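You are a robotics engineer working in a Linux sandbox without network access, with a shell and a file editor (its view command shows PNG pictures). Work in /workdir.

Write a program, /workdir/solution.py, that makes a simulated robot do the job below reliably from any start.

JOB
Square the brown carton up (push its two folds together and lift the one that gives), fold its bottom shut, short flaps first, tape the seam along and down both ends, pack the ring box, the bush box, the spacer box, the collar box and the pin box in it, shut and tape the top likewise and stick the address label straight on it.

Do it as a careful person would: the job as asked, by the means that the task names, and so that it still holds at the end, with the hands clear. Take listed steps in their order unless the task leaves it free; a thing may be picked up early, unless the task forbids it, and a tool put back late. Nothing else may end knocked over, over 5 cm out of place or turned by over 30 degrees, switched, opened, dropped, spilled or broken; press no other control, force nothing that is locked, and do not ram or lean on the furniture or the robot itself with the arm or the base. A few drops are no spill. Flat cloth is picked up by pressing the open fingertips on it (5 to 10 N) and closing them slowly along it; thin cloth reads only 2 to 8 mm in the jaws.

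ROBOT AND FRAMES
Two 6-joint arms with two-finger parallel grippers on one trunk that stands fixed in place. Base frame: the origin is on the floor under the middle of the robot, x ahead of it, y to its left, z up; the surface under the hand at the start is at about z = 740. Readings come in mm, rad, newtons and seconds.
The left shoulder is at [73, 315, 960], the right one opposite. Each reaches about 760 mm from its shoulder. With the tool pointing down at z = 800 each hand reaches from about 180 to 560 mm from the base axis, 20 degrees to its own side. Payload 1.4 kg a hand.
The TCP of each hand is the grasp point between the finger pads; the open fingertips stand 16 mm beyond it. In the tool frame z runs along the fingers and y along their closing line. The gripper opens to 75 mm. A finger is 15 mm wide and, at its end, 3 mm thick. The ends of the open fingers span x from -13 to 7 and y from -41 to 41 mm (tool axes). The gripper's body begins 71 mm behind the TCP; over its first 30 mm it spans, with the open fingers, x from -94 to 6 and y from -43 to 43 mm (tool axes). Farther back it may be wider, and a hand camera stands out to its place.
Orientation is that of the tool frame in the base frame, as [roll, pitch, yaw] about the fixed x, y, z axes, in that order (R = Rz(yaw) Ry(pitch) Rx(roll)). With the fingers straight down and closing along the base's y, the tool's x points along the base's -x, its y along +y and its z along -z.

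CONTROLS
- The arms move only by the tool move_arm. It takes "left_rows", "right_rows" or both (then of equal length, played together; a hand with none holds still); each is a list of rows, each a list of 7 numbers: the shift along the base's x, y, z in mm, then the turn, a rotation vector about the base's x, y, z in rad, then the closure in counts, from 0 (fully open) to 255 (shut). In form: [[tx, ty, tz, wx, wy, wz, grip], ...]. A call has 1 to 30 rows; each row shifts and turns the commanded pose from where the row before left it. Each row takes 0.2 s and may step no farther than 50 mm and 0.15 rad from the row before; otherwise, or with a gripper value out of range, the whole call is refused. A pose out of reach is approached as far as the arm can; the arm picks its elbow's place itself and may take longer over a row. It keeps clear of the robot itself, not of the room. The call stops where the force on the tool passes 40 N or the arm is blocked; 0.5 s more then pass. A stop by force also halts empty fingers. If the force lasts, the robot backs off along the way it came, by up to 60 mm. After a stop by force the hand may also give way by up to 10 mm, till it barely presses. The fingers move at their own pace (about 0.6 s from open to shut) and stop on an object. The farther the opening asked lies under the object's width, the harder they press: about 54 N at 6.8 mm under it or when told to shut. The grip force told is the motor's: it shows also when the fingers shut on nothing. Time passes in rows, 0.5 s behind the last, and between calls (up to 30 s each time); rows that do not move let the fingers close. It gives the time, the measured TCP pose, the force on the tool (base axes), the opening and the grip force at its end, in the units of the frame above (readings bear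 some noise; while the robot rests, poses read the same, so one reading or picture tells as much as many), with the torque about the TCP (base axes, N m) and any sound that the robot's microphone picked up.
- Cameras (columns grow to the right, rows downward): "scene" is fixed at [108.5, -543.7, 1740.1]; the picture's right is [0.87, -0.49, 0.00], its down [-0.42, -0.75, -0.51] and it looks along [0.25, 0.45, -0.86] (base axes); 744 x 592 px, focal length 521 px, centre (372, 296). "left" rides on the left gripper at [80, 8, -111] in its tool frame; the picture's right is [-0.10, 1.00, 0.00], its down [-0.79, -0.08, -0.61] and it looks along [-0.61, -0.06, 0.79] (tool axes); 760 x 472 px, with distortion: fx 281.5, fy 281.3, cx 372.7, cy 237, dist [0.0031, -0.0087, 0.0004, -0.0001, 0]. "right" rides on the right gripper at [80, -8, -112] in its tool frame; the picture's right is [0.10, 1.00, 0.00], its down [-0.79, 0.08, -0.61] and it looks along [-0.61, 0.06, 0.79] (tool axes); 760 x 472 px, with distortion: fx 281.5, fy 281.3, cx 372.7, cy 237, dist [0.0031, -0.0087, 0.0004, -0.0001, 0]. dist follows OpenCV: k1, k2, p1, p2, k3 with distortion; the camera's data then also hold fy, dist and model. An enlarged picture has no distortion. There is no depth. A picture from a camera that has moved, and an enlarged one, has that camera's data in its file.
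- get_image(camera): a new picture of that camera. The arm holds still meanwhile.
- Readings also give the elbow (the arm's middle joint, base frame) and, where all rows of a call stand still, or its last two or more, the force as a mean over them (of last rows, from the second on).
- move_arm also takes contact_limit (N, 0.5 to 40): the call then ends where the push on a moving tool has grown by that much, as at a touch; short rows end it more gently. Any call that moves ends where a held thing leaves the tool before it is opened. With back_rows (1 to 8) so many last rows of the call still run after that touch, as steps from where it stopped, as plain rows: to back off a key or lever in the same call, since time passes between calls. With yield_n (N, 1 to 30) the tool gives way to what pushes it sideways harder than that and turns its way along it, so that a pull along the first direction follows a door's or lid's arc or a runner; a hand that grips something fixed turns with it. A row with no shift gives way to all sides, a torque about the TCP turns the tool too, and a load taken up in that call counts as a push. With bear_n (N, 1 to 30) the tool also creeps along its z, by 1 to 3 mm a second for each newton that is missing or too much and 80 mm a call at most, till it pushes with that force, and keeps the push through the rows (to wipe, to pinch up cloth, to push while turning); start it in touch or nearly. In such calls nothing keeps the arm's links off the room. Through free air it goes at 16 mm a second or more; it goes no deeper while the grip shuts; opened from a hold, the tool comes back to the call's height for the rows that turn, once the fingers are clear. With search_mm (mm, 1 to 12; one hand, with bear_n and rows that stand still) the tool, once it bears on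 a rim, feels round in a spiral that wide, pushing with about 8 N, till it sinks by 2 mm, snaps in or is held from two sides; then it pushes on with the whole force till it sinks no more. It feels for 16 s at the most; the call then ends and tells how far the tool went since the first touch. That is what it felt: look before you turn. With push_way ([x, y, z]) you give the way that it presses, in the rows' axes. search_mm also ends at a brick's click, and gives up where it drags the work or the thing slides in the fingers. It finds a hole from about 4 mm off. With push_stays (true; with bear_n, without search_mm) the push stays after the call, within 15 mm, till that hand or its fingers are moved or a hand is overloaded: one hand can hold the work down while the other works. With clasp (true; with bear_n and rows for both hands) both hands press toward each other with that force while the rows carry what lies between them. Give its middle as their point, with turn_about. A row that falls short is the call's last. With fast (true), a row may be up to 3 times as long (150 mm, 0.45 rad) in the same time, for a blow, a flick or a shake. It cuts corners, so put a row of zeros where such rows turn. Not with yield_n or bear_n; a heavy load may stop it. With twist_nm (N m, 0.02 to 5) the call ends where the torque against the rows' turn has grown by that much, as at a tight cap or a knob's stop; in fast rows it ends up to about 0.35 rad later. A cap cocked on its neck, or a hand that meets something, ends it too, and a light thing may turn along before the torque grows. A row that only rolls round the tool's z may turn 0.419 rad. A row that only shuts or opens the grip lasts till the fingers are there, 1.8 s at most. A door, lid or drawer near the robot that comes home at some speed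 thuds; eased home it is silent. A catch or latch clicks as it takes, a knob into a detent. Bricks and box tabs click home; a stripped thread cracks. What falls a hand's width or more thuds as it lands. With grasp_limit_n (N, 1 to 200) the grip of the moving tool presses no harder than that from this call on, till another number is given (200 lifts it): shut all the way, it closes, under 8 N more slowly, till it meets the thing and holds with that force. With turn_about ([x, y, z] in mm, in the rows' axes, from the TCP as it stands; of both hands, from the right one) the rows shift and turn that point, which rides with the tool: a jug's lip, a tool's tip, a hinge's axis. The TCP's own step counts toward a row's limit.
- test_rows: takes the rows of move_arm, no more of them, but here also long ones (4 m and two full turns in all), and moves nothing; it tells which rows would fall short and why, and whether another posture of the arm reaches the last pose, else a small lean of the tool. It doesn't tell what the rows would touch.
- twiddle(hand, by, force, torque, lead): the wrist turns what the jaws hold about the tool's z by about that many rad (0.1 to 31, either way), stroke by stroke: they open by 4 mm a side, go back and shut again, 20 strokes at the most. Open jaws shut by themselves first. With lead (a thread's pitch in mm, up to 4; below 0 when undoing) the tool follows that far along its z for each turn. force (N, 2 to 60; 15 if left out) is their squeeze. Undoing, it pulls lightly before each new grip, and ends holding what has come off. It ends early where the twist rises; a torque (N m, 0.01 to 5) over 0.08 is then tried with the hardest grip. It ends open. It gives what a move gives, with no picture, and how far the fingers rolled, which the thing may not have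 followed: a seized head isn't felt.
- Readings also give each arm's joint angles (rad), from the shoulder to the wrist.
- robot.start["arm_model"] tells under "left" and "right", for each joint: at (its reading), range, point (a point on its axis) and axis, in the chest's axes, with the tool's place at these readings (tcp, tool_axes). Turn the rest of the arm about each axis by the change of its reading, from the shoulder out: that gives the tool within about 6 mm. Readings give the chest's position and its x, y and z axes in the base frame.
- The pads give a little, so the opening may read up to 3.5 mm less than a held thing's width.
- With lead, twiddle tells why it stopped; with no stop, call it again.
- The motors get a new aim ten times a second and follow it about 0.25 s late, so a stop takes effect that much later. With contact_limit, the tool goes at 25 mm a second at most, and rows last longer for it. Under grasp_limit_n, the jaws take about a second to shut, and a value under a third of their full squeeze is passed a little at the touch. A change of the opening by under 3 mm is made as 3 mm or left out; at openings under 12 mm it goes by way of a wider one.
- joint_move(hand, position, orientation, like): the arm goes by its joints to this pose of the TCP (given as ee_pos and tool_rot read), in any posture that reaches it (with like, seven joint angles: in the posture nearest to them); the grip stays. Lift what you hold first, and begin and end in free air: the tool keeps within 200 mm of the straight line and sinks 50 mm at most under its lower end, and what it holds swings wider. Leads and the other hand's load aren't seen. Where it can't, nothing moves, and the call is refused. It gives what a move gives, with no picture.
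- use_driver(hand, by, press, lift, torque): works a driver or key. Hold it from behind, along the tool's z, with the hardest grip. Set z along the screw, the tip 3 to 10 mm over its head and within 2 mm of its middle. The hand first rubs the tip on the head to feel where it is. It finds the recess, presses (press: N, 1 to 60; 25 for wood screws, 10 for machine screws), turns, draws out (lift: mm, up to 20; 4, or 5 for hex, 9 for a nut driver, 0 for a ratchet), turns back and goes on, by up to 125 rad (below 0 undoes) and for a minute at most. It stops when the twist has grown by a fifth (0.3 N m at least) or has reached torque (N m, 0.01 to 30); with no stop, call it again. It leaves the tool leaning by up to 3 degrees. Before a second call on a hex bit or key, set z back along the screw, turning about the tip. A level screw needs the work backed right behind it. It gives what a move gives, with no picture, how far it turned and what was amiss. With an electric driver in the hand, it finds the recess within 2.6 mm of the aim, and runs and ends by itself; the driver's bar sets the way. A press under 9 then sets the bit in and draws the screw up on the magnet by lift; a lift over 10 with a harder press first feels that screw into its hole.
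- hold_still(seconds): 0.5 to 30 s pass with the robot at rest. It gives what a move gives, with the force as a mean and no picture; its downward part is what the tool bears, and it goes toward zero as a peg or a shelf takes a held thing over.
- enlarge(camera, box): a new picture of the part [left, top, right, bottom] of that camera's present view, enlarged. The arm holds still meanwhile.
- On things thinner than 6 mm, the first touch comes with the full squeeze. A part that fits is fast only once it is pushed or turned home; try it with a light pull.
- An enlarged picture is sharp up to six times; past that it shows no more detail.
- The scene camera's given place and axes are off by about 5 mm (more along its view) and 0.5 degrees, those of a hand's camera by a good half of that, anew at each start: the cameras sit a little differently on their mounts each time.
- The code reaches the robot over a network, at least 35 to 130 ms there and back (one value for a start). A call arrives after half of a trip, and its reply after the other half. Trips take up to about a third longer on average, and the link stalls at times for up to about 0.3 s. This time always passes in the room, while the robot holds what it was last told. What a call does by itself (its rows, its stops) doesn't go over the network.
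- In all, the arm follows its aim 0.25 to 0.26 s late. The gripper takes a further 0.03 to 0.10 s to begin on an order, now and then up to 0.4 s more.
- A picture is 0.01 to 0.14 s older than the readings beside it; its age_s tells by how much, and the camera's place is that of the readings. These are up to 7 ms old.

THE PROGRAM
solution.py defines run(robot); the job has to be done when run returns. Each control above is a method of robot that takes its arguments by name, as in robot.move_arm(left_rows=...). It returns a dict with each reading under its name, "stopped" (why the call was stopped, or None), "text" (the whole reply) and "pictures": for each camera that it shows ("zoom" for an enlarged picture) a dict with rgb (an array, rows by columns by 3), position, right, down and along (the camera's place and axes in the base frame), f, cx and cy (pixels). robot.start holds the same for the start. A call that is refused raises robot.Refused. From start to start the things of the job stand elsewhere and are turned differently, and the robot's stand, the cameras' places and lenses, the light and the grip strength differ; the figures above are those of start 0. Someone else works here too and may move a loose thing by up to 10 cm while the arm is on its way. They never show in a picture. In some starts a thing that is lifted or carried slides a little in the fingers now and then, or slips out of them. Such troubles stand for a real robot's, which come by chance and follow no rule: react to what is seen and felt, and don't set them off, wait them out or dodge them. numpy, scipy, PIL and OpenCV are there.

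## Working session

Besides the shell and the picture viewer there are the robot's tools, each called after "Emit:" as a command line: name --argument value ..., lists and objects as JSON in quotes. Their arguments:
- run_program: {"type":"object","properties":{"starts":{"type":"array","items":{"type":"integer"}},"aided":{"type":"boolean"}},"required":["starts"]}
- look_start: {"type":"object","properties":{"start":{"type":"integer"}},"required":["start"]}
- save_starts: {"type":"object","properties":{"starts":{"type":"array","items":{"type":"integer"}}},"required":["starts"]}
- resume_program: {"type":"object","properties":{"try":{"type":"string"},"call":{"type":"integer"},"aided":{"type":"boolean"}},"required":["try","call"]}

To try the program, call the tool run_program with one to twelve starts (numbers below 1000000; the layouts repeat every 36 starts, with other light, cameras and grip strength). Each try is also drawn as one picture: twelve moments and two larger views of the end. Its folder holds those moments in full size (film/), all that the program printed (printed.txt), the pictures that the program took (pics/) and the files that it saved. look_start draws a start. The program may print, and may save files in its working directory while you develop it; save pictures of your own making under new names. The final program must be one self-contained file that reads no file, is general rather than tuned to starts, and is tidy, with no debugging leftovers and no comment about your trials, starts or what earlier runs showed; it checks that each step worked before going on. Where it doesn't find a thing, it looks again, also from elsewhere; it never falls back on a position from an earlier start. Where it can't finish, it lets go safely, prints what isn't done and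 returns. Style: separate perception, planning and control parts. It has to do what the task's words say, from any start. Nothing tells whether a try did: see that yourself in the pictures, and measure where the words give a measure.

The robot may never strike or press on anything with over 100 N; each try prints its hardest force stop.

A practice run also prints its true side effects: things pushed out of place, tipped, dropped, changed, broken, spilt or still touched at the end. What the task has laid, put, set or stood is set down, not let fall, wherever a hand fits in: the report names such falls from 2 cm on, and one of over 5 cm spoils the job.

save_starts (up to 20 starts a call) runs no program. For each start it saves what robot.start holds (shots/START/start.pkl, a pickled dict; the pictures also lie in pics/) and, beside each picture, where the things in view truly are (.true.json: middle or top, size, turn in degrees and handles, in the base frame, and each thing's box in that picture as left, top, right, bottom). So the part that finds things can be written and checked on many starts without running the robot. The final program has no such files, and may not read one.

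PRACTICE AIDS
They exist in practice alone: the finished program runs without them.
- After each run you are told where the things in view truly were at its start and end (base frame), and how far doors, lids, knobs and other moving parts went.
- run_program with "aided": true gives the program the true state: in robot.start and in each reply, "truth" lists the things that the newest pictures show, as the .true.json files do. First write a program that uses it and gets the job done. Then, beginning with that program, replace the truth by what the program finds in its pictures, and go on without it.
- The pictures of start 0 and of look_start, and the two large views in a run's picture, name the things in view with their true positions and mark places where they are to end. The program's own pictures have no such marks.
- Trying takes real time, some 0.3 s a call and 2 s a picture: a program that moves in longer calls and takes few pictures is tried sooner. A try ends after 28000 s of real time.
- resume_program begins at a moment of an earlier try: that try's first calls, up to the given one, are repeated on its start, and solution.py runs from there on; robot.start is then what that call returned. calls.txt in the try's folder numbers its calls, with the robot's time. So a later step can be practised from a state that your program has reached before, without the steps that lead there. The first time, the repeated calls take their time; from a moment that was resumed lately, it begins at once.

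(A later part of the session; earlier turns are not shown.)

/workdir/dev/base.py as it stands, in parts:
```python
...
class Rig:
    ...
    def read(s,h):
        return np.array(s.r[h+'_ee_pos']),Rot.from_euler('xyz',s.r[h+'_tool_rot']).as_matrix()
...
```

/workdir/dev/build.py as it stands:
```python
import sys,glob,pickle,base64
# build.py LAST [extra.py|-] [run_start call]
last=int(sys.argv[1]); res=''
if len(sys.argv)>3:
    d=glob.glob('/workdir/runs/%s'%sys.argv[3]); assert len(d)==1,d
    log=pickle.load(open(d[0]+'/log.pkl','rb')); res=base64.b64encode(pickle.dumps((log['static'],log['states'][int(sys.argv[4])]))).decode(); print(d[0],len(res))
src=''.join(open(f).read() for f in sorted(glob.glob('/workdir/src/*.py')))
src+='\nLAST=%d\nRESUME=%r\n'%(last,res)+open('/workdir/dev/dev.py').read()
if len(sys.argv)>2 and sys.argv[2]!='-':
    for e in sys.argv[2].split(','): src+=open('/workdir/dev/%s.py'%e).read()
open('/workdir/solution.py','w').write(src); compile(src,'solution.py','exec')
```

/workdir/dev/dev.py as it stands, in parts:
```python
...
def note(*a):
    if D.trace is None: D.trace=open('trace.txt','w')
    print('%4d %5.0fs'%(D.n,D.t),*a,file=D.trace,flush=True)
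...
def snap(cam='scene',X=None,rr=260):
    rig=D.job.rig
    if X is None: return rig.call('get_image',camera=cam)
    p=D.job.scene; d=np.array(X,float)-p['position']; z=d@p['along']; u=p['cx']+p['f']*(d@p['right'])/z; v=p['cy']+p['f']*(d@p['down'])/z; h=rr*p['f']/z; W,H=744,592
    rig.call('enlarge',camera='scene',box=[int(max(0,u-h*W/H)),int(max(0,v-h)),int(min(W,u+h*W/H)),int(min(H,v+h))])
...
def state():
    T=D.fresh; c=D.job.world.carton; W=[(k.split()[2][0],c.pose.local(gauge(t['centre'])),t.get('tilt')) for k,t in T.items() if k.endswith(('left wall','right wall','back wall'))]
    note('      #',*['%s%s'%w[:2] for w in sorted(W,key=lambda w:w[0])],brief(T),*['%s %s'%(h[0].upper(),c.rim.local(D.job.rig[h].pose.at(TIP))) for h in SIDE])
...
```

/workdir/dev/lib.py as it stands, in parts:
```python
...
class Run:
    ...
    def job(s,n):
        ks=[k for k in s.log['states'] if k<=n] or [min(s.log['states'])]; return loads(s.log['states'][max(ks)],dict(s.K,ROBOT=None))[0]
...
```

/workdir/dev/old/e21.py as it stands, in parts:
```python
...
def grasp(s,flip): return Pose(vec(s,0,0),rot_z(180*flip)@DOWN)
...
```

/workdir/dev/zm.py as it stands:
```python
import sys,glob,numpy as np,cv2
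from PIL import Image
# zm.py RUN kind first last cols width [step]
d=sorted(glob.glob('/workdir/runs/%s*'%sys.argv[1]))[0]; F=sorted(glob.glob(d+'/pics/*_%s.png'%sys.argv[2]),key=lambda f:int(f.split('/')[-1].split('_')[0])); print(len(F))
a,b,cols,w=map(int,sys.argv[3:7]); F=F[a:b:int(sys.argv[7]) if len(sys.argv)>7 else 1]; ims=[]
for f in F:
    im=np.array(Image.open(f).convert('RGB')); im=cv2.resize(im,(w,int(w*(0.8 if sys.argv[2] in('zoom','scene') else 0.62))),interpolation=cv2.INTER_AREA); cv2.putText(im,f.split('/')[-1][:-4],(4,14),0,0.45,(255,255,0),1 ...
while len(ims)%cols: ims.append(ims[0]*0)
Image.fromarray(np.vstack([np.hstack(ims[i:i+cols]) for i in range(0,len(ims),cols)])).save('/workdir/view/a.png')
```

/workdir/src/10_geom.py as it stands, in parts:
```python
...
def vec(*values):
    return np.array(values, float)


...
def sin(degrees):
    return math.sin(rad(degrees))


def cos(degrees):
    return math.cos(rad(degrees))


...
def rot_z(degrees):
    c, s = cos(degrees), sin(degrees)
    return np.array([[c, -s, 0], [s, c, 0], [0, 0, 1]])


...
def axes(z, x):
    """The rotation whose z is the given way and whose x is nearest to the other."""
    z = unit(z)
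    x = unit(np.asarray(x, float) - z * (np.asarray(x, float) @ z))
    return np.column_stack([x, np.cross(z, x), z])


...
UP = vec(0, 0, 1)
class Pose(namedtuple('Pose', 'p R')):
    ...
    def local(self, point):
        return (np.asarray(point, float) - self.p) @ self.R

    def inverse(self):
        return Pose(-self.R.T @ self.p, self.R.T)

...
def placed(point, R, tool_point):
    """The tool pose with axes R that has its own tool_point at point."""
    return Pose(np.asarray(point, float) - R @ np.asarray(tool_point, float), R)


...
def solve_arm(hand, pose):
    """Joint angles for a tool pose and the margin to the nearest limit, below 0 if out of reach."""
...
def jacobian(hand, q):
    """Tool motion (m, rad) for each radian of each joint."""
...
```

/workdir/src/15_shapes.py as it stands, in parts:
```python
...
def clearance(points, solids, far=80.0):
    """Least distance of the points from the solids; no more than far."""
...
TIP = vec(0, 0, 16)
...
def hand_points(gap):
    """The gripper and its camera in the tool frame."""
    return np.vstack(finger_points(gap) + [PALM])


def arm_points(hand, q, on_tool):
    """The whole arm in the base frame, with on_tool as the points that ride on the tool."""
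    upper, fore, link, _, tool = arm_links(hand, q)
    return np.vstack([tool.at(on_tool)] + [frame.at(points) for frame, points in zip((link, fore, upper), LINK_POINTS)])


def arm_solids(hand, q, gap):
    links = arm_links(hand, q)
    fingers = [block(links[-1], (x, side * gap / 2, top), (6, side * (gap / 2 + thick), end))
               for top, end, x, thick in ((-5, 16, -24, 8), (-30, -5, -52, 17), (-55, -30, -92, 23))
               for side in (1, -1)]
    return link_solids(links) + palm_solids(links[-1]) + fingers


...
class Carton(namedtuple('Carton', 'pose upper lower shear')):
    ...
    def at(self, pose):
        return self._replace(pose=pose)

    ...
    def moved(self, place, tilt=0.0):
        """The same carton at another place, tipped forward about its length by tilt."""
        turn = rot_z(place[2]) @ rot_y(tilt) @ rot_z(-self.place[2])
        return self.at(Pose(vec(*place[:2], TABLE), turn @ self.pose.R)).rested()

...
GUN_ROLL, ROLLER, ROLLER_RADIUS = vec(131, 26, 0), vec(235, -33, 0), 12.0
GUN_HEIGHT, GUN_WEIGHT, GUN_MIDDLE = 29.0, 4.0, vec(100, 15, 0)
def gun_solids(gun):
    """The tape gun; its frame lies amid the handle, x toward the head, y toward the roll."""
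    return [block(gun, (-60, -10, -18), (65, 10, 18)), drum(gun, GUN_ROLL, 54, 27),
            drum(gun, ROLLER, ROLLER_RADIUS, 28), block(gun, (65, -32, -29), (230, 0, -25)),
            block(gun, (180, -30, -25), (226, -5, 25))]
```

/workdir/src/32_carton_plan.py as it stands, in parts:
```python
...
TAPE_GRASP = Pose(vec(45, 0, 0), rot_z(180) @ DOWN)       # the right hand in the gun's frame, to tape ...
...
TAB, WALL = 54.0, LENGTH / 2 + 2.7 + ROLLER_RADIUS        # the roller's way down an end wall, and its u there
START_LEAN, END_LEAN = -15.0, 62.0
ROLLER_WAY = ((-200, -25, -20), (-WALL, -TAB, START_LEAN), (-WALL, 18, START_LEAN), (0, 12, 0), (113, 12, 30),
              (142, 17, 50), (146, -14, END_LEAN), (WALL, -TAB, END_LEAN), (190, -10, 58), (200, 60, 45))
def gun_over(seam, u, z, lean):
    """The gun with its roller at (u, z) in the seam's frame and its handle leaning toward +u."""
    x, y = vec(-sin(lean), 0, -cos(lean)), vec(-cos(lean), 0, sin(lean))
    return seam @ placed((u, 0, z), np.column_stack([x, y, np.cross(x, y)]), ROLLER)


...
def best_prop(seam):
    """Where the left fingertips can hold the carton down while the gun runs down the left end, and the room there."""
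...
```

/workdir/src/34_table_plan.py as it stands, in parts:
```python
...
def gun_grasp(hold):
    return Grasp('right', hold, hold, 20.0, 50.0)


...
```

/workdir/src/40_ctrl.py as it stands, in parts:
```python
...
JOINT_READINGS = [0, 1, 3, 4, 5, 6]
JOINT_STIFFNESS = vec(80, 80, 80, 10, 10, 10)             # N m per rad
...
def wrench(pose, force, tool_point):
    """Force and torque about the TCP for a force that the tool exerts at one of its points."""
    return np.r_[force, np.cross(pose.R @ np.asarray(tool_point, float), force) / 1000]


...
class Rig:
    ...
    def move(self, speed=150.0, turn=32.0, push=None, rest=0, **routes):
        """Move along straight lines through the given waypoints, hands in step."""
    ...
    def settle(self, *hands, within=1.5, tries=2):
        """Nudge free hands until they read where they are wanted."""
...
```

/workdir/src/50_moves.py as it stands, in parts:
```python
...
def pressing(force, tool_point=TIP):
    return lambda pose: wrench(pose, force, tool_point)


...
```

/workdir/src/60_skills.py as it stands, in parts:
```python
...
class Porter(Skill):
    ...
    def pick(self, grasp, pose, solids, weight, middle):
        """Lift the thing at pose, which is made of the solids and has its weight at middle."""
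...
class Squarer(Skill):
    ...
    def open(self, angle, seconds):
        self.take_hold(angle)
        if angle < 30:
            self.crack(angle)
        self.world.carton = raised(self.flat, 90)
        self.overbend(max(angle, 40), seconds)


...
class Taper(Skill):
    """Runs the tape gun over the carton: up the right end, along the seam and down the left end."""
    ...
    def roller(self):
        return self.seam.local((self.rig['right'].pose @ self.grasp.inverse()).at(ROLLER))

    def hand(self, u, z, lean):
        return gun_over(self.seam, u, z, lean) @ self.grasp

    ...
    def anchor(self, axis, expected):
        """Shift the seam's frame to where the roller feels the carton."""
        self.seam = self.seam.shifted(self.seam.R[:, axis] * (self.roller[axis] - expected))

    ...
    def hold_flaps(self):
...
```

View /workdir/runs/071_start1/film.png

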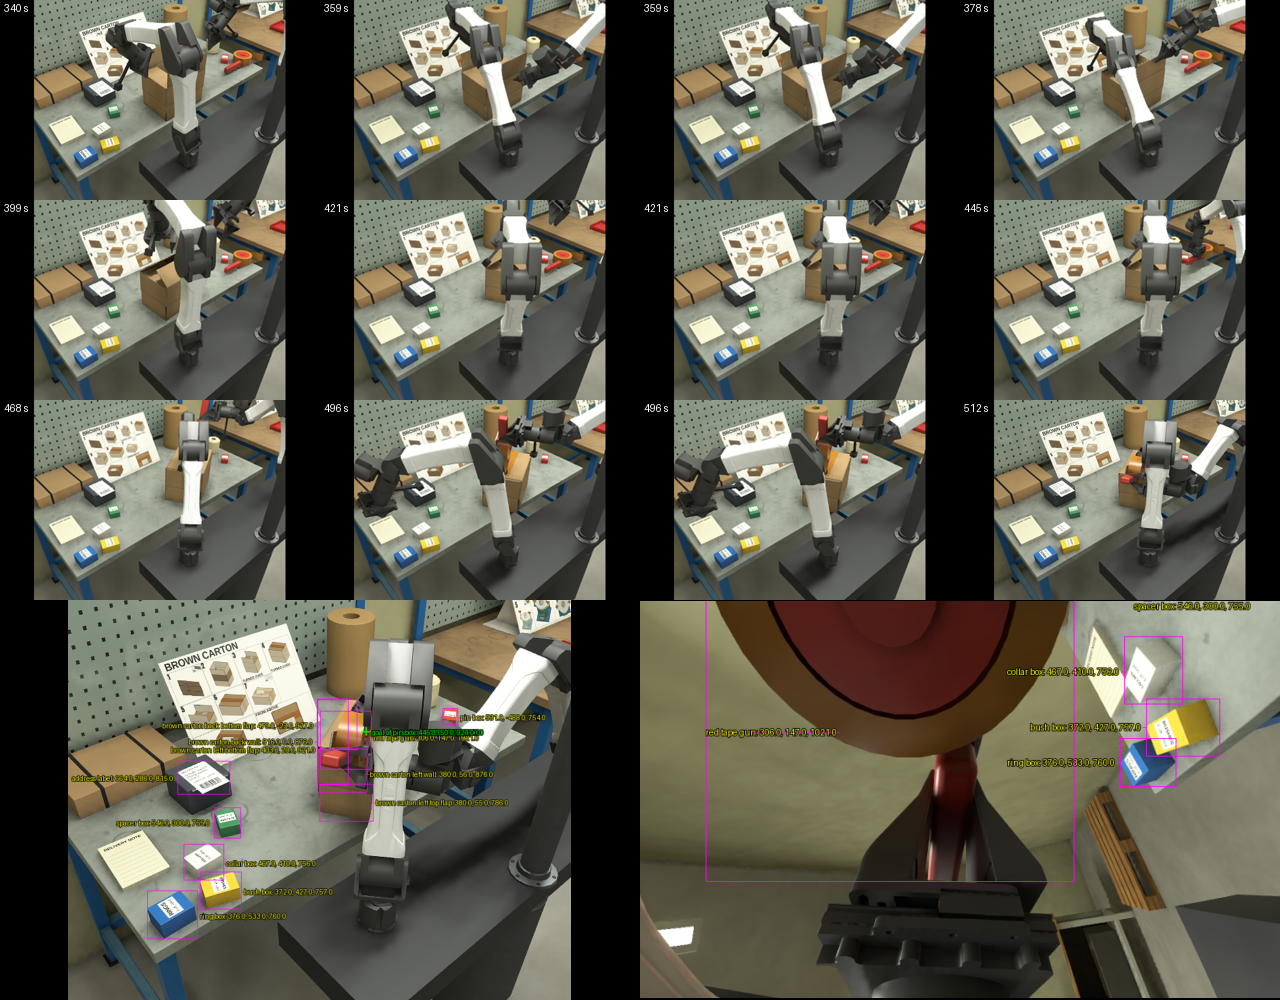

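```bash
cd /workdir; cat > /tmp/a.py <<'E'
exec(open('/workdir/dev/lib.py').read())
r=Run('071')
for n in list(range(199,233))+list(range(263,304)):
    c=r.calls[n]
    if c[1]=='move_arm': print(n,vec(*c[2]['left_force']),c[2]['left_finger_gap'],vec(*c[2]['right_force']),c[3]['left'][1]-c[3]['left'][0],c[3]['right'][1]-c[3]['right'][0])
E
python3 /tmp/a.py; python3 dev/zm.py 071 zoom 6 12 3 420
```

```text
199 [-12.3   3.6  -4. ] 0.0 [-4.2 -5.6  0.1] [-0.6 -0.5  1.6] [-0.1  0.  -1.9]
200 [-0.8  1.3  2.2] 0.0 [-3.9 -7.3 -0.2] [ 0.5 -1.2  1.4] [-0.2  0.3 -2.4]
201 [1.9 0.  3.1] 0.0 [-4.7 -6.4  0.2] [ 0.2 -0.9  0.4] [ 0.   0.8 -1.7]
202 [10.2 -1.1  4.1] 0.0 [-3.5 -6.6 -0.3] [72.9 -0.8 78.2] [-0.2  1.1 -1.8]
204 [14.2 -0.4  3. ] 0.0 [-5.  -7.   0.5] [52.1 -1.2 76.3] [-0.2  1.2 -1.9]
206 [12.7 -0.4  6.2] 0.0 [-5.5 -7.6  1.3] [33.6 -0.  67.8] [-0.2  1.2 -1.9]
208 [ 8.7 -1.1  5.4] 0.0 [-3.9 -6.2  0.1] [-1.8 -1.5 32.8] [-0.4  0.9 -2.1]
210 [ 6.6 -1.   6.9] 0.0 [-3.4 -5.1  0.2] [-17.8   4.1   5.9] [-0.1  1.4 -1.4]
212 [ 3.1  0.7 11.6] 0.0 [-4.5 -4.3  0.1] [-2.  -2.7  4.2] [-0.1  1.4 -1.4]
214 [ 2.1 -0.6 12.5] 0.0 [-3.9 -4.6  0. ] [-0.9 -3.1  4.1] [-0.1  1.4 -1.4]
216 [-12.2   1.   -5.3] 0.0 [ 3.4  5.6 -0.5] [-1.1 -2.2  1.4] [ 0.6  1.  -1.8]
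217 [-14.8   4.   -2.5] 0.0 [-0.9  0.8 -5.1] [-0.9  0.4 -1. ] [6.3 0.4 1.8]
218 [14.3 -1.7  1.9] 0.0 [-0.5  0.7 -4.4] [2.2 0.2 0.3] [ 0.3 -0.7 -2.1]
219 [13.5 -2.6  1.9] 0.0 [ 0.7 -1.3 -4.1] [ 1.9 -0.2 -0.2] [ 0.1 -0.4 -1.6]
220 [13.4 -1.9  2.1] 0.0 [-0.4 -0.7 -5. ] [ 1.9 -0.2 -0.2] [ 0.5 -0.4 -0.9]
221 [13.6 -1.1  1.5] 0.0 [-6.9 -3.2 -4.2] [ 2.6 -0.2 -0.2] [-70.3  -1.2  72.3]
223 [12.1 -1.7  0.8] 0.0 [-9.6 -3.3 -1.7] [17.2  1.5 -0.8] [-37.8  -2.5  71. ]
225 [12.1 -3.2 -0.5] 0.0 [-8.8 -3.1  1.9] [19.5  2.5  0.3] [-12.4  -0.1  58.3]
227 [12.7 -3.  -0.9] 0.0 [-9.2 -1.8  3.3] [19.5  2.5  0.3] [-2.1 -0.7 26.4]
229 [12.  -2.1  0.5] 0.0 [-7.1 -2.2  6.4] [15.9  2.  -0.2] [ 5.2 -0.8  4.9]
231 [13.2 -2.4  0.9] 0.0 [-3.5 -1.1  8.5] [15.5  2.1 -0.3] [5.3 0.3 3.5]
263 [ 0.8  0.3 -1.6] 64.0 [-0.6 -0.3 -8.5] [-0.4 -1.3  3.9] [ 1.1  3.2 -4.4]
264 [ 1.1  0.8 -3.9] 72.2 [ 0.4 -1.2 -9.1] [ 0.  -0.1  3.7] [-0.   3.6 -4.5]
265 [-8.2  8.1 -5.5] 72.2 [ 0.3 -0.7  0.6] [ 0.4 -1.2  1.2] [-0.3  0.7 -4.2]
266 [1.9 0.9 4.3] 72.2 [-1.   0.7 -0.8] [-1.1 -0.5  1.2] [-0.3  1.5 -2.2]
267 [ 8.3 -5.6  2.8] 72.2 [-2.8  1.3 -9.3] [ 0.4 -1.8 -3.4] [-0.3  1.5 -0.7]
268 [ 2.1 -0.3 -2.8] 72.2 [-0.6  0.  -7.6] [-0.4 -1.1  1.5] [ 0.9 -0.2 -1. ]
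269 [ 2.7 -3.8  6.8] 72.2 [-0.5  0.1 -8. ] [-2.5  2.2 -4.9] [ 0.8 -0.2  0.1]
270 [-0.5 -1.6 10.1] 60.3 [-1.3 -0.3 -8.2] [-4.5  2.2 -3.4] [0.9 0.9 0.1]
271 [-0.5 -0.9 12.1] 36.3 [-0.6  0.3 -8. ] [-3.2  0.3 -1.8] [0.9 0.9 0.1]
272 [-0.5  0.3 13.9] 36.3 [ 8.1 -3.1 -4.6] [-3.6  0.4 -2.7] [ 0.9 -0.2 -5.7]
274 [-1.1 -0.7 12.7] 36.3 [ 8.5 -3.7 -5.2] [-3.6  0.4 -2.7] [ 1.  -0.9  1. ]
275 [-1.6  0.6 13.3] 36.3 [ 7.7 -2.6 -4.2] [-3.6  0.4 -2.7] [0.4 0.7 3.6]
276 [ 1.  -1.5 13.5] 36.3 [10.1 -5.  -2.9] [-2.  -0.8 -2.6] [ 0.8  0.5 -4. ]
278 [-5.2  4.9  9. ] 36.3 [ 9.2 -6.6 -4.3] [-1.8 -0.7 -2.8] [ 0.9 -0.3 -3.6]
280 [-5.2  4.7  8.3] 36.3 [ 9.  -3.6 -5.3] [-1.4 -2.4 -2.4] [-3.3 13.1 -8.3]
282 [-2.3  2.2  9.9] 36.3 [  2.5  -4.2 -10. ] [-1.  -2.7 -1.9] [ -6.5  13.9 -13.3]
284 [ 1.7 -3.2 12.7] 36.3 [ 8.1 -0.6 -2.2] [-1.8 -1.  -1.5] [ 1.8 -0.8 -3.1]
286 [ 1.8 -2.5 13.9] 36.3 [ 6.3 -1.9  0.4] [-2.  -0.8 -1.7] [ 0.9 -0.2 -1.8]
288 [ 3.8 -3.  14.1] 36.3 [ 6.2 -2.1  3. ] [-2.  -0.8 -1.7] [ 0.1 -0.2 -1.8]
290 [ 2.5 -3.1 13.6] 36.3 [ 2.1 -2.2  1.5] [-1.4  0.4 -2.5] [-0.  -0.2 -1.6]
292 [ 0.3 -1.5 14.3] 36.3 [ 6.4 -1.9  4.1] [-0.9  0.4 -1.8] [ 5.1 -8.3  0.1]
294 [ 5.8 -5.9  2.6] 36.3 [ 5.3 -0.1  4.7] [ 0.8 -2.8  0.7] [ 3.5 -4.2  1. ]
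295 [ 0.3  0.8 -4.1] 10.4 [ 4.6 -0.4  3.8] [-0.  -1.7 -2.3] [ 3.4 -4.2  0.6]
296 [-0.1 -0.3 -3.6] 10.4 [-1.6 -5.6  1.7] [ 0.1 -0.7 -0.2] [ 17.1 -30.5   3.8]
297 [ 1.5  0.4 -4. ] 10.4 [-2.6 -7.4  0.6] [ 0.1 -0.7 -0.2] [-1.8  0.7 -2.4]
299 [-0.4 -0.2 -3.5] 10.4 [ 0.1 -8.  -3.2] [ 0.3 -0.5  1.3] [ 0.5 -1.2 -1.6]
301 [ 0.7  0.7 -3.6] 10.4 [ 0.1 -8.4 -3.2] [ 0.3 -0.5  1.3] [ 0.9 -0.4 -0.7]
302 [-0.9 -0.7  2.5] 10.4 [-0.7 -8.3 -3.1] [-1.1 -3.9  3. ] [0.1 0.2 0.5]
303 [-2.6  0.8 17.9] 9.6 [ 0.9  9.9 -5.9] [-6.8  6.2  7.2] [-1.5  3.5 -2. ]
26
```

```bash
cd /workdir; cat src/30_plan.py; sed -n 1,125p src/15_shapes.py
```

```text
# =============================================================================
# Planning: free space and ways through it
# =============================================================================

Body = namedtuple('Body', 'hand q gap carried')        # carried: solids in the tool frame


def body_points(body):
    return np.vstack([hand_points(body.gap)] + [solid.points(20.0) for solid in body.carried])


def body_solids(body):
    tool = tool_pose(body.hand, body.q)
    return arm_solids(body.hand, body.q, body.gap) + [solid._replace(pose=tool @ solid.pose) for solid in body.carried]


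def room_at(hand, q, on_tool, solids):
    """How far the arm is from the solids and the table, and its hand from the shoulders."""
    points = arm_points(hand, q, on_tool)
    return min(clearance(points, solids), points[:, 2].min() - TABLE, clearance(points[:len(on_tool)], SHOULDERS))


def margin(hand, poses):
    return min(solve_arm(hand, pose)[1] for pose in poses)


def joint_span(q0, q1):
    """Roughly how far any part of the arm moves between two postures (mm)."""
    return float(np.abs(q1 - q0) @ vec(8, 7, 6, 4, 3.5, 2.5))


def joint_line(q0, q1, step=30.0):
    count = int(joint_span(q0, q1) / step) + 1
    return [q0 + (q1 - q0) * (i + 1) / count for i in range(count)]


def plan_way(body, goal, solids, wanted=28.0):
    """Postures from the body's to the goal posture that keep clear of the solids, or None."""
    hand, start, on_tool = body.hand, body.q, body_points(body)
    ends = [(q, room_at(hand, q, on_tool, solids) - 2) for q in (start, goal)]

    def free(q):
        needed = min([wanted] + [room + 0.08 * joint_span(q, end) for end, room in ends])
        return room_at(hand, q, on_tool, solids) >= needed

    def passable(q0, q1):
        line = joint_line(q0, q1)
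        return all(free(q) for q in line[2::5] + [q for i, q in enumerate(line) if i % 5 != 2])

    if passable(start, goal):
        return [goal]
    dice = np.random.default_rng(0)
    trees = [[(start, [start])], [(goal, [goal])]]
    for attempt in range(900):
        grown, other = trees[attempt % 2], trees[1 - attempt % 2]
        spread = 0.4 + attempt / 150
        q = start + (goal - start) * dice.uniform(-0.1, 1.1) if attempt % 4 < 2 else grown[dice.integers(len(grown))][0]
        q = q + spread * (dice.normal(size=6) * vec(12, 14, 16, 18, 10, 10) - vec(0, 10, 0, 0, 0, 0))
        q = np.clip(q, np.maximum(LIMITS[:, 0] + 8, vec(-80, -25, 35, -90, 0, -120)), LIMITS[:, 1] - 8)
        near, trail = min(grown, key=lambda node: joint_span(node[0], q))
        if not free(q) or not passable(near, q):
            continue
        grown.append((q, trail + [q]))
        for end, rest in sorted(other, key=lambda node: joint_span(node[0], q))[:2]:
            if passable(q, end):
                way = trail + [q] + rest[::-1]
                return shortened(way[::-1] if attempt % 2 else way, passable)[1:]
    return None


def shortened(way, passable):
    """The way with its corners cut wherever that is passable."""
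    for _ in range(2):
        way = [q for a, b in zip(way, way[1:]) for q in (a, (a + b) / 2)] + way[-1:]
        out, i = way[:1], 0
        while i < len(way) - 1:
            i = next(j for j in range(len(way) - 1, i, -1) if j == i + 1 or passable(way[i], way[j]))
            out.append(way[i])
        way = out[::-1]
    return way


class Sweep(namedtuple('Sweep', 'spare points')):
    """The space that a step takes, and the least room (mm) that the robot itself leaves for it."""

    def __or__(self, other):
        return Sweep(min(self.spare, other.spare), np.vstack([self.points, other.points]))

    def room(self, solids):
        return min(self.spare, clearance(self.points, solids))


def sweep(solids=(), on_tool=None, **poses):
    """The sweep of the solids and of the hands at their poses."""
    on_tool = hand_points(20) if on_tool is None else on_tool
    room, points = math.inf, [solid.points(22.0) for solid in solids]
    for hand, line in poses.items():
        for pose in line:
            q, spare = solve_arm(hand, pose)
            room = min(room, 2.5 * spare, clearance(pose.at(on_tool), SHOULDERS))
            points.append(arm_points(hand, q, on_tool))
    return Sweep(room, np.vstack(points))


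def best_of(options, judge, enough):
    """The option (cost, choice) for which judge(choice), up to enough, is most above the cost; and that judgement."""
    best = (-math.inf, None, -math.inf)
    for cost, choice in sorted(options, key=lambda option: option[0]):
        if enough - cost <= best[0]:
            break
        worth = judge(choice)
        best = max(best, (min(worth, enough) - cost, choice, worth), key=lambda option: option[0])
    return best[1:]


Lens = namedtuple('Lens', 'mount f')


def lookout(body, camera, points, facing, solids, distance, shunned=()):
    """A tool pose, quick to get to, from which the hand's camera sees the points; it keeps from the shunned eyes."""
    middle, options = points.mean(axis=0), []
    for azimuth, elevation, scale in product(range(0, 360, 20), (30, 42, 54, 66, 80), (0.8, 1.0, 1.25)):
        way = rot_z(azimuth) @ vec(cos(elevation), 0, sin(elevation))
        eye, seen = middle + scale * distance * way, None
        for roll in range(0, 360, 30):
            pose = Pose(eye, axes(-way, UP) @ rot_z(roll) @ rot_x(-22))
            q, spare = solve_arm(body.hand, pose @ camera.mount.inverse())
            if spare > 6:
                if seen is None:
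                    sight = (eye - points) / np.linalg.norm(eye - points, axis=1, keepdims=True)
                    seen = ramp((sight * facing).sum(axis=1), 0.1, 0.55) * ~hidden(eye, points, solids)
                local = pose.local(points)
                column, row = (camera.f * local[:, :2] / np.maximum(local[:, 2:], 1)).T
                shown = (np.abs(column) < 350) & (row > -225) & (row < np.clip(np.abs(column) - 150, -55, 80))
                cost = joint_span(body.q, q) / 45 + 8 * scale + sum(max(0, 40 - norm(eye - other) / 5) for other in shunned)
                options.append((cost - 100 * (seen * shown).mean(), q))
    on_tool = body_points(body)
    q, room = best_of(options, lambda q: 5 * room_at(body.hand, q, on_tool, solids), 200)
    if room < 50:
        raise Trouble('the %s hand finds no place to look from' % body.hand)
    return tool_pose(body.hand, q)


# =============================================================================
# Shapes: the arms as points, things as blocks and drums
# =============================================================================

CORNERS = np.array(list(product((-1.0, 1.0), repeat=3)))


class Block(namedtuple('Block', 'pose half')):
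    def distance(self, points):
        d = np.abs(self.pose.local(points)) - self.half
        return np.linalg.norm(np.maximum(d, 0), axis=-1) + np.minimum(d.max(axis=-1), 0)

    @property
    def reach(self):
        return norm(self.half)

    @property
    def corners(self):
        return self.pose.at(CORNERS * self.half)

    def points(self, step=16.0):
        return self.pose.at(shell(-self.half, self.half, step))


class Drum(namedtuple('Drum', 'pose radius half')):
    def distance(self, points):
        p = self.pose.local(points)
        d = np.stack([np.hypot(p[..., 0], p[..., 1]) - self.radius, np.abs(p[..., 2]) - self.half], axis=-1)
        return np.linalg.norm(np.maximum(d, 0), axis=-1) + np.minimum(d.max(axis=-1), 0)

    @property
    def reach(self):
        return math.hypot(self.radius, self.half)

    @property
    def corners(self):
        return self.points(30.0)

    def points(self, step=16.0):
        count = max(6, int(2 * math.pi * self.radius / step))
        return self.pose.at(np.vstack([ring((0, 0, z), self.radius, count)
                                       for z in np.linspace(-self.half, self.half, int(2 * self.half / step) + 2)]))


class Relief:
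    """Things of unknown shape, as heights over a grid of cells."""

    def __init__(self, corner, cell, heights):
        self.corner, self.cell, self.heights = corner, cell, heights
        empty = heights[..., None] <= cell * np.arange(60)
        self.field = cell * (ndimage.distance_transform_edt(empty) - ndimage.distance_transform_edt(~empty) - empty + 0.5)
        self.pose, self.reach = Pose(corner, np.eye(3)), math.inf

    def distance(self, points):
        return ndimage.map_coordinates(self.field, ((points - self.corner) / self.cell).T, order=1, mode='nearest').T


def block(pose, low, high):
    low, high = vec(*low), vec(*high)
    return Block(Pose(pose.at((low + high) / 2), pose.R), np.abs(high - low) / 2)


def drum(pose, centre, radius, half):
    return Drum(Pose(pose.at(centre), pose.R), radius, half)


def shell(low, high, step=16.0):
    """Points on the faces of a box."""
    ticks = [np.linspace(a, b, int(math.ceil(abs(b - a) / step)) + 1) for a, b in zip(low, high)]
    grid = np.stack(np.meshgrid(*ticks, indexing='ij'), axis=-1).reshape(-1, 3)
    return grid[(np.isclose(grid, low) | np.isclose(grid, high)).any(axis=1)]


def ring(centre, radius, count=12):
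    a = np.linspace(0, 2 * math.pi, count, endpoint=False)
    return np.asarray(centre, float) + radius * np.column_stack([np.cos(a), np.sin(a), 0 * a])


def seen_from(frame, solids):
    return [solid._replace(pose=frame.inverse() @ solid.pose) for solid in solids]


def points_of(solids, step=16.0):
    return np.vstack([solid.points(step) for solid in solids])


def clearance(points, solids, far=80.0):
    """Least distance of the points from the solids; no more than far."""
    low, high = points.min(axis=0), points.max(axis=0)
    for solid in solids:
        if norm(solid.pose.p - np.clip(solid.pose.p, low, high)) - solid.reach < far:
            far = min(far, float(solid.distance(points).min()))
    return far


ORIGIN = Pose(np.zeros(3), np.eye(3))
STAND = [block(ORIGIN, (-70, -430, 792), (170, 430, 852)), drum(ORIGIN, (-20, 0, 1200), 45, 400)]
SHOULDERS = [drum(ORIGIN, (60, 300 * side, 1000), 68, 150) for side in SIDE.values()]
TIP = vec(0, 0, 16)
FINGER_SECTIONS = ((16, -9, 3), (8, -17, 5.5), (0, -25, 8), (-10, -35, 11), (-20, -45, 15),
                   (-30, -57, 19), (-40, -75, 23), (-52, -97, 23))        # z, least x, thickness
FINGER = np.vstack([shell((x, 0, z), (6, t, z), 14.0) for z, x, t in FINGER_SECTIONS])


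def palm_solids(tool):
    return [block(tool, (-97, -43, -82), (5, 43, -55)), block(tool, (0, -8, -126), (66, 8, -112)),
            block(tool, (66, -20, -132), (98, 20, -102)), drum(tool, (-44, 0, -140), 32, 58)]


def link_solids(links):
    upper, fore, link = links[:3]
    return [block(link, (WRIST - 36, -30, 25), (WRIST + 36, 30, 95)), block(fore, (0, -32, 25), (275, 32, 95)),
            block(upper, (-32, -36, -30), (32, 36, 295))]


PALM = points_of(palm_solids(ORIGIN), 20.0)
LINK_POINTS = [solid.points(34.0) for solid in link_solids([ORIGIN] * 3)]


def finger_points(gap):
    finger = FINGER + (0, gap / 2, 0)
    return [finger, finger * (1, -1, 1)]
```

```bash
cd /workdir; sed -n 95,185p src/10_geom.py; ls dev/t2[0-9].py | xargs grep -l test_rows; grep -l test_rows dev/*.py
```

```text
    def at(self, *point):
        """Local point(s) in the outer frame."""
        local = np.asarray(point if len(point) == 3 else point[0], float)
        return self.p + local @ self.R.T

    def local(self, point):
        return (np.asarray(point, float) - self.p) @ self.R

    def inverse(self):
        return Pose(-self.R.T @ self.p, self.R.T)

    def shifted(self, *shift):
        return Pose(self.p + np.asarray(shift if len(shift) == 3 else shift[0], float), self.R)

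    def backed(self, distance):
        return Pose(self.p - distance * self.R[:, 2], self.R)

    def toward(self, other, share):
        turn = to_rotvec(other.R @ self.R.T)
        return Pose(self.p + share * (other.p - self.p), from_rotvec(share * turn) @ self.R)

    def gap(self, other):
        """Distance (mm) and angle (degrees) to another frame."""
        return norm(other.p - self.p), deg(norm(to_rotvec(other.R @ self.R.T)))

    @property
    def yaw(self):
        return deg(math.atan2(self.R[1, 0], self.R[0, 0]))


def flat_pose(x, y, yaw, z=TABLE):
    return Pose(vec(x, y, z), rot_z(yaw))


def placed(point, R, tool_point):
    """The tool pose with axes R that has its own tool_point at point."""
    return Pose(np.asarray(point, float) - R @ np.asarray(tool_point, float), R)


LIMITS = np.degrees([[-2.58, 3.02], [-1.536, 2.059], [0.035, 3.054],
                     [-1.536, 1.536], [0.035, 3.107], [-2.059, 2.059]])
UPPER_ARM, FOREARM, WRIST = 264.0, vec(245, 0, 60), 74.0
WRIST_TO_TCP = vec(44, 0, 166.3)
TOOL_AT_ZERO = np.array([[0, 0, 1.0], [0, 1, 0], [-1, 0, 0]])


def arm_links(hand, q):
    """Frames of the upper arm, forearm, wrist link, wrist and tool for joint angles in degrees."""
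    s = SIDE[hand]
    R = rot_z(-s * q[0])
    upper = Pose(vec(60, 300 * s, 960) + 20 * R[:, 0], R @ rot_y(q[1]))
    fore = Pose(upper.at(0, 0, UPPER_ARM), upper.R @ rot_y(q[2] - 90))
    link = Pose(fore.at(FOREARM), fore.R @ rot_y(q[3]))
    wrist = Pose(link.at(WRIST, 0, 0), link.R @ rot_z(s * (q[4] - 90)))
    R = wrist.R @ rot_x(-s * q[5]) @ TOOL_AT_ZERO
    return upper, fore, link, wrist, Pose(wrist.p + R @ WRIST_TO_TCP, R)


def tool_pose(hand, q):
    return arm_links(hand, q)[-1]


def solve_arm(hand, pose):
    """Joint angles for a tool pose and the margin to the nearest limit, below 0 if out of reach."""
    s = SIDE[hand]
    wrist = pose.p - pose.R @ WRIST_TO_TCP - vec(60, 300 * s, 960)
    swing = deg(math.atan2(wrist[1], wrist[0]))
    wrist = rot_z(-swing) @ wrist - vec(20, 0, 0)
    R = rot_z(-swing) @ pose.R
    sideways = deg(math.asin(min(1.0, max(-1.0, R[1, 2]))))
    pitch = deg(math.atan2(-R[2, 2], R[0, 2]))
    pitch += 360 if pitch < -115 else 0
    rest = (rot_y(pitch) @ rot_z(sideways)).T @ R @ TOOL_AT_ZERO.T
    roll = deg(math.atan2(rest[2, 1], rest[1, 1]))
    joint = wrist - WRIST * vec(cos(pitch), 0, -sin(pitch))
    span, fore = math.hypot(joint[0], joint[2]), norm(FOREARM)
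    bend = deg(math.acos(min(1.0, max(-1.0, (span ** 2 - UPPER_ARM ** 2 - fore ** 2) / (2 * UPPER_ARM * fore)))))
    lift = deg(math.atan2(joint[0], joint[2]) - math.atan2(fore * sin(bend), UPPER_ARM + fore * cos(bend)))
    elbow = bend + deg(math.atan2(FOREARM[2], FOREARM[0]))
    q = vec(-s * swing, lift, elbow, pitch + 90 - lift - elbow, s * sideways + 90, -s * roll)
    return q, min((q - LIMITS[:, 0]).min(), (LIMITS[:, 1] - q).min(), (UPPER_ARM + fore - span) / 1.5)


def jacobian(hand, q):
    """Tool motion (m, rad) for each radian of each joint."""
    s = SIDE[hand]
    upper, fore, link, wrist, tool = arm_links(hand, q)
    ways = [-s * UP, upper.R[:, 1], fore.R[:, 1], link.R[:, 1], s * link.R[:, 2], -s * wrist.R[:, 0]]
    points = [vec(60, 300 * s, 0), upper.p, fore.p, link.p, wrist.p, wrist.p]
    return np.array([np.r_[np.cross(w, tool.p - p) / 1000, w] for w, p in zip(ways, points)]).T
```

```bash
cd /workdir; sed -n 125,150p src/15_shapes.py; cat > /tmp/a.py <<'E'
exec(open('/workdir/dev/lib.py').read())
r=Run('071')
def qq(n,h): return np.degrees(np.array(r.calls[n][2][h+'_joint angles'])[JOINT_READINGS])
for n in (301,302,303):
    L,R=qq(n,'left'),qq(n,'right'); print(n,L,R,clearance(arm_points('left',L,hand_points(10)),arm_solids('right',R,20)))
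def loaded(h,pose,w):
    q=solve_arm(h,pose)[0]; return q,q+np.degrees(jacobian(h,q).T@w/JOINT_STIFFNESS)
c=r.job(258).world.carton; print(c.place)
for name,cc in (('plan',c.moved(vec(445,-100,32))),('slid',c.moved(c.place+vec(-35,58,0)))):
    seam=cc.seam; prop,room=best_prop(seam); print(name,seam.local(prop.at(TIP)),prop.R[:,2],room)
    for F in (14,22):
        ql,cl=loaded('left',prop,pressing(-F*UP)(prop))
        for pl in ROLLER_WAY[6:8]:
            g=gun_over(seam,*pl)@TAPE_GRASP
            qr,cr=loaded('right',g,pressing(seam.R@vec(-6,0,0),TAPE_GRASP.inverse().at(ROLLER))(g)+wrench(g,4*UP,TAPE_GRASP.inverse().at(GUN_MIDDLE)))
            print(F,ql,cl-ql,qr,cr-qr,*['%.0f'%clearance(arm_points('left',a,hand_points(10)),arm_solids('right',b,20)) for a,b in((ql,qr),(cl,qr),(ql,cr),(cl,cr))])
E
python3 /tmp/a.py
```

```text
def hand_points(gap):
    """The gripper and its camera in the tool frame."""
    return np.vstack(finger_points(gap) + [PALM])


def arm_points(hand, q, on_tool):
    """The whole arm in the base frame, with on_tool as the points that ride on the tool."""
    upper, fore, link, _, tool = arm_links(hand, q)
    return np.vstack([tool.at(on_tool)] + [frame.at(points) for frame, points in zip((link, fore, upper), LINK_POINTS)])


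def arm_solids(hand, q, gap):
    links = arm_links(hand, q)
    fingers = [block(links[-1], (x, side * gap / 2, top), (6, side * (gap / 2 + thick), end))
               for top, end, x, thick in ((-5, 16, -24, 8), (-30, -5, -52, 17), (-55, -30, -92, 23))
               for side in (1, -1)]
    return link_solids(links) + palm_solids(links[-1]) + fingers


# ----------------------------------------------------------------------------- the things of the job

LENGTH, WIDTH, DEPTH, FLAP, CARD = 240.0, 170.0, 101.0, 86.0, 3.7
ENDS, SIDES = ('left', 'right'), ('near', 'far')
FLAP_TURN = {'far': 0, 'left': 90, 'near': 180, 'right': 270}
301 [-45.2   9.4  94.5  43.2  90.   51.3] [ 84.1  30.8 104.3 -49.6 142.8 -61.7] 64.19025592928449
302 [ 53.1   7.6 108.4  22.3 113.9  71.4] [ 84.2  30.8 104.1 -49.7 142.9 -61.7] 29.138631487377673
303 [ 53.    8.4 111.3  22.1 113.9  70.4] [ 83.5  30.3 105.5 -50.3 142.1 -62. ] 22.924118913279152
[ 446.3 -107.7   30.7]
plan [ 20. -45.  -0.] [ 0.7 -0.2 -0.7] 23.67247827310088
14 [ 42.1  27.9  88.7  21.6 105.2  61.3] [ 0.   5.3  4.  12.6 -0.6 -1.7] [ 80.6  23.1 116.2 -49.1 138.6 -61.7] [-1.9 -1.1  0.   1.   5.7 -6.9] 38 20 38 23
14 [ 42.1  27.9  88.7  21.6 105.2  61.3] [ 0.   5.3  4.  12.6 -0.6 -1.7] [ 79.5  27.5 121.2 -58.5 137.5 -61.7] [-1.9 -0.9  0.2  0.9  5.7 -6.9] 55 36 56 26
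22 [ 42.1  27.9  88.7  21.6 105.2  61.3] [ 0.   8.3  6.4 19.9 -1.  -2.7] [ 80.6  23.1 116.2 -49.1 138.6 -61.7] [-1.9 -1.1  0.   1.   5.7 -6.9] 38 8 38 15
22 [ 42.1  27.9  88.7  21.6 105.2  61.3] [ 0.   8.3  6.4 19.9 -1.  -2.7] [ 79.5  27.5 121.2 -58.5 137.5 -61.7] [-1.9 -0.9  0.2  0.9  5.7 -6.9] 55 19 56 34
slid [50. 45. -0.] [ 0.7 -0.2 -0.7] 8.879385595050678
14 [ 53.    5.9 117.   18.1 112.2  70. ] [ 0.   4.2  3.9 12.1 -1.9 -1.7] [ 85.4  33.  100.6 -43.3 144.7 -61.6] [-1.8 -1.1  0.   1.8  5.7 -6.9] 23 15 10 -4
14 [ 53.    5.9 117.   18.1 112.2  70. ] [ 0.   4.2  3.9 12.1 -1.9 -1.7] [ 84.6  36.2 106.  -52.  143.9 -61.6] [-1.8 -1.   0.2  1.7  5.7 -6.9] 38 17 35 1
22 [ 53.    5.9 117.   18.1 112.2  70. ] [ 0.   6.6  6.1 19.  -3.  -2.7] [ 85.4  33.  100.6 -43.3 144.7 -61.6] [-1.8 -1.1  0.   1.8  5.7 -6.9] 23 2 10 -6
22 [ 53.    5.9 117.   18.1 112.2  70. ] [ 0.   6.6  6.1 19.  -3.  -2.7] [ 84.6  36.2 106.  -52.  143.9 -61.6] [-1.8 -1.   0.2  1.7  5.7 -6.9] 38 -2 35 -2
```

```bash
cd /workdir; cat dev/zm.py; python3 dev/zm.py 071 zoom 24 26 2 620; cat src/26_carton.py | sed -n 85,111p; cat src/55_eyes.py
```

```text
import sys,glob,numpy as np,cv2
from PIL import Image
# zm.py RUN kind first last cols width [step]
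d=sorted(glob.glob('/workdir/runs/%s*'%sys.argv[1]))[0]; F=sorted(glob.glob(d+'/pics/*_%s.png'%sys.argv[2]),key=lambda f:int(f.split('/')[-1].split('_')[0])); print(len(F))
a,b,cols,w=map(int,sys.argv[3:7]); F=F[a:b:int(sys.argv[7]) if len(sys.argv)>7 else 1]; ims=[]
for f in F:
    im=np.array(Image.open(f).convert('RGB')); im=cv2.resize(im,(w,int(w*(0.8 if sys.argv[2] in('zoom','scene') else 0.62))),interpolation=cv2.INTER_AREA); cv2.putText(im,f.split('/')[-1][:-4],(4,14),0,0.45,(255,255,0),1); ims.append(im)
while len(ims)%cols: ims.append(ims[0]*0)
Image.fromarray(np.vstack([np.hstack(ims[i:i+cols]) for i in range(0,len(ims),cols)])).save('/workdir/view/a.png')
26
        for name in SIDES + ENDS:
            index = 4 + list(FLAP_TURN).index(name)
            if name in loose:
                covered = name in ENDS and max(values[4], values[6]) > 28
                angles = [max(90, values[index])] if covered else np.r_[values[index], FLAP_ANGLES[name]]
                values = max((np.r_[values[:index], angle, values[index + 1:]] for angle in angles), key=evidence)
        return values

    steps = np.r_[10, 10, 4, np.where(leeway[3:8] > 2, leeway[3:8] / 2, 0), 0, 0, 0]
    values = climb(lambda values: overlap(build(values)) - 3 * (((values - start) / leeway) ** 2).sum(), start, steps)
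    for _ in range(3):
        values = refined(views, values)
        sharper = [aligned(view, build(values).solids(), hiders) for view in views]
        before, values = values, scanned(sharper, values)
        if np.abs(values - before).max() < 7:
            break
    carton = build(refined(sharper, values))
    inside = np.concatenate([card[outline(view, carton.solids()) > 0] for view, card in zip(views, maps)])
    brown = (inside > 0).sum() / (np.count_nonzero(inside) + 50)
    return carton, min(edge_support(sharper, carton.solids(), hiders, 12.0)[0] / 0.75, brown)


def tape_points(carton):
    """Points where the tape belongs: along the seam, down the left end and down the right end."""
    seam, face = carton.seam, LENGTH / 2 + 2.7
    ends = [seam.at(np.array([(side * face, w, -z) for w in (-8, 0, 8) for z in range(12, 37, 4)])) for side in (1, -1)]
    return [seam.at(patch((-112, -8), (112, 8), 8))] + ends


# =============================================================================
# Control: looking at things
# =============================================================================

SURVEY = ((35, 7, 84, 76, 86, -18), (30, -14, 129, 9, 114, -64), (21, -10, 103, 49, 81, -11), (10, 5, 135, -35, 75, 100),
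          (-7, 18, 82, 74, 122, 98), (2, 11, 72, 75, 91, 2), (2, -2, 100, 80, 90, -2), (4, 23, 70, 78, 58, -77),
          (-8, 33, 59, 71, 83, -58), (-20, 2, 130, -15, 55, -100), (-45, 20, 68, 74, 75, -97), (-46, 6, 100, 70, 45, -64),
          (-29, 11, 76, 73, 85, -14), (-38, 3, 96, 78, 90, -20), (-39, -16, 125, 27, 43, 41))     # postures over the table
SEARCH_SPOTS = [vec(x, y, TABLE + 20) for x in (330, 540) for y in (-480, -250, 0, 250, 480)]


def region_around(point, reach):
    return point[:2] - reach, point[:2] + reach


class Eyes:
    """Points the hands' cameras at things and keeps the world up to date."""

    def __init__(self, mover):
        self.mover, self.rig, self.world = mover, mover.rig, mover.world
        self.lenses, self.usual = {}, {}        # each hand's camera, and the table's tint in its pictures
        self.sure = False                       # whether the carton is as the world has it

    def survey(self):
        """Look over the whole table, learn the arms' faults from the pictures and find everything."""
        rig, world, views = self.rig, self.world, []
        for left, right in zip(SURVEY, SURVEY[::-1]):
            self.mover.travel(left=tool_pose('left', vec(*left)), right=tool_pose('right', vec(*right)))
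            views += rig.look(*SIDE)
        faults, sights = calibrate(views)
        for hand in SIDE:
            rig[hand].correct(faults[hand])
            own = [view for view in views if view.hand == hand]
            self.lenses[hand], self.usual[hand] = Lens(own[0].mount, own[0].f), table_tint(own)
        for i, view in enumerate(views):
            other = views[i ^ 1]
            view.arms = arm_solids(other.hand, other.read + faults[other.hand][:6], other.gap)
            balance(view, self.usual[view.hand])
        world.carton = self.search('flat carton', find_flat, views)
        world.label = self.search('label', find_label, views)
        world.gun = self.search('tape gun', find_gun, views)
        feeder = feeder_solids(world.label)
        boxes = {name: find_box(views, name, hiders=feeder) for name in BOXES}
        world.boxes = {name: box for name, box in boxes.items() if box}
        known = [solid for solids in world.things().values() for solid in solids]
        world.table = find_table(views, known)
        world.clutter = [find_relief(views, sights, world.table, known)]
        for name in BOXES.keys() - world.boxes.keys():
            world.boxes[name] = self.search(name, lambda views: find_box(views, name, hiders=world.solids()))

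    def look(self, *hands):
        views = self.rig.look(*hands)
        for view in views:
            view.arms = body_solids(self.rig[OTHER[view.hand]].body)
            balance(view, self.usual[view.hand])
        return views

    def watch(self, points, facing, distance, hands, earlier=()):
        """Views of the points from places other than those of the earlier views."""
        rig, goals, shunned = self.rig, {}, [view.pose.p for view in earlier]
        bodies = {hand: rig[hand].body for hand in SIDE}
        for hand in hands:
            solids = self.world.solids() + (body_solids(bodies[OTHER[hand]]) if OTHER[hand] in goals or len(hands) == 1 else [])
            goals[hand] = lookout(bodies[hand], self.lenses[hand], points, facing, solids, distance, shunned)
            bodies[hand] = bodies[hand]._replace(q=solve_arm(hand, goals[hand])[0])
            shunned.append((goals[hand] @ self.lenses[hand].mount).p)
        self.mover.travel(**goals)
        return self.look(*hands)

    def free_hands(self):
        return [hand for hand in SIDE if not self.rig[hand].carried]

    def watch_spot(self, spot, reach=70.0, earlier=()):
        """A view from above of the place round a spot."""
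        hands = sorted(self.free_hands(), key=lambda hand: -SIDE[hand] * spot[1])[:1]
        return self.watch(spot + patch((-reach, -reach), (reach, reach), reach / 2), UP, 210 + reach, hands, earlier)

    def search(self, name, find, views=(), near=None):
        """What find makes of the views, or else of more views from all over the table."""
        thing, views = views and find(views), []
        for spot in sorted(SEARCH_SPOTS, key=lambda spot: -spot[1] if near is None else norm(spot - near)):
            if thing:
                break
            views += self.watch_spot(spot, 110)
            thing = find(views[-3:])
        if not thing:
            raise Trouble('the %s is not to be seen' % name)
        return thing

    def locate(self, name, find, spot, reach, views=()):
        """What find(views, region) makes of the place where a thing was last seen, or else of the whole table."""
        region = region_around(spot, 130)
        thing, views = views and find(views, region), []
        while not thing and len(views) < 3:
            views += self.watch_spot(spot, reach, views)
            thing = find(views, region)
        return thing or self.search(name, lambda views: find(views, BENCH), views, spot)

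    def locate_box(self, name, views=()):
        world = self.world
        before, hiders = world.boxes[name].pose, world.solids(name)
        box = self.locate(name, lambda views, region: find_box(views, name, region, hiders), before.p, 70, views)
        world.boxes[name] = box._replace(pose=flat_pose(*box.pose.p[:2], before.yaw + wrap(box.pose.yaw - before.yaw, 180), box.pose.p[2]))

    def locate_gun(self):
        self.world.gun = self.locate('tape gun', find_gun, self.world.gun.at(70, 0, 0), 100)

    def locate_label(self):
        self.world.label = self.locate('label', find_label, self.world.label.p, 70)

    def locate_carton(self, *guesses, **loose):
        """Find the opened carton near one of the guesses. Gives the views that showed it."""
        world, views = self.world, []
        guesses = guesses or [world.carton]
        points = np.vstack([panel.corners[:4] for name, panel in world.carton.panels().items() for _ in range(1 + 2 * ('upper' in name))])
        middle = world.carton.pose.p
        facing = (points - middle) / np.linalg.norm(points - middle, axis=1, keepdims=True) + 0.7 * UP
        for attempt in range(3):
            views += self.watch(points + 0.06 * (points - middle), facing, 410, self.free_hands(), views)
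            carton, fit = find_carton(views, guesses, loose, world.solids('carton'))
            if fit > 0.78 - 0.08 * attempt:
                world.carton, self.sure = carton, True
                self.check_boxes(views)
                return views
            if not attempt:
                guesses = [guess.moved(guess.place + shift) for guess in guesses[::1 + len(guesses) // 4]
                           for shift in product((0, -50, 50), (0, -50, 50), (0, -20, 20))]
        raise Trouble('the carton is not as expected')

    def locate_lying(self):
        """Find the carton as it lies, anywhere from flat to past square."""
        flat = flat_frame(self.world.carton)
        self.locate_carton(*[raised(flat, angle) for angle in np.arange(FLAT, 120, 8)], shear=10)

    def locate_flaps(self):
        return self.locate_carton(shear=3, **dict.fromkeys(FLAP_TURN, 16))

    def make_sure(self):
        """Find the carton anew if there has been trouble since it was last seen."""
        if not self.sure:
            self.locate_flaps()

    def check_boxes(self, views):
        """Find anew each box that the views do not show where it was."""
        for name, box in list(self.world.boxes.items()):
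            if colour_at(views, box.pose.at(box_ends(box.half)), BOXES[name][0], self.world.solids(name), 1.0).mean() < 0.35:
                self.locate_box(name)
```

```bash
cd /workdir; cat > dev/x2.py <<'E'
MAXT=0
def extra(job):
    W=job.world; rig=job.rig
    job.pick('gun', gun_grasp(TAPE_GRASP), W.gun, gun_solids(W.gun), GUN_WEIGHT, W.gun.at(GUN_MIDDLE))
    T=Taper(job.mover); T.hold_flaps()
    def roll(place,push,F,pose,cp=0,rest=1):
        job.mover.move(35,push={'right':pressing(T.seam.R@vec(push,0,0),T.grasp.inverse().at(ROLLER)),'left':pressing(T.seam.R@vec(-cp*push,0,-F))},rest=rest,right=T.hand(*place),left=pose)
    T.roll((-160,-TAB,START_LEAN),speed=70); rig.settle('right')
    P=(-WALL,-TAB,START_LEAN); s0=T.seam
    def steep(lean,spin): return s0@placed((0,0,0),axes((-sin(lean),0,-cos(lean)),(1,0,0))@rot_z(spin),(3,0,16))
    for F,pose,cp in ((14,T.prop,0),(22,T.prop,0),(14,steep(25,0),0),(14,steep(25,0),0.75)):
        note('config',F,cp,solve_arm('left',pose))
        roll(P,2,F,pose,cp); T.anchor(0,-WALL); u0=None
        for push in (3,4,5,6,7,8,9,10):
            roll(P,push,F,pose,cp); u=T.roller[0]; u0=u0 or u
            note('  push',push,T.roller,rig['left'].force,s0.local(rig['left'].pose.at(TIP)))
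            if u-u0>9: break
        snap(X=W.carton.pose.p+50*UP,rr=200); state()
        T.anchor(0,-WALL)
    raise RuntimeError('end')
E
python3 dev/build.py 5 x2 071_start1 258
```

```text
/workdir/runs/071_start1 117716
```

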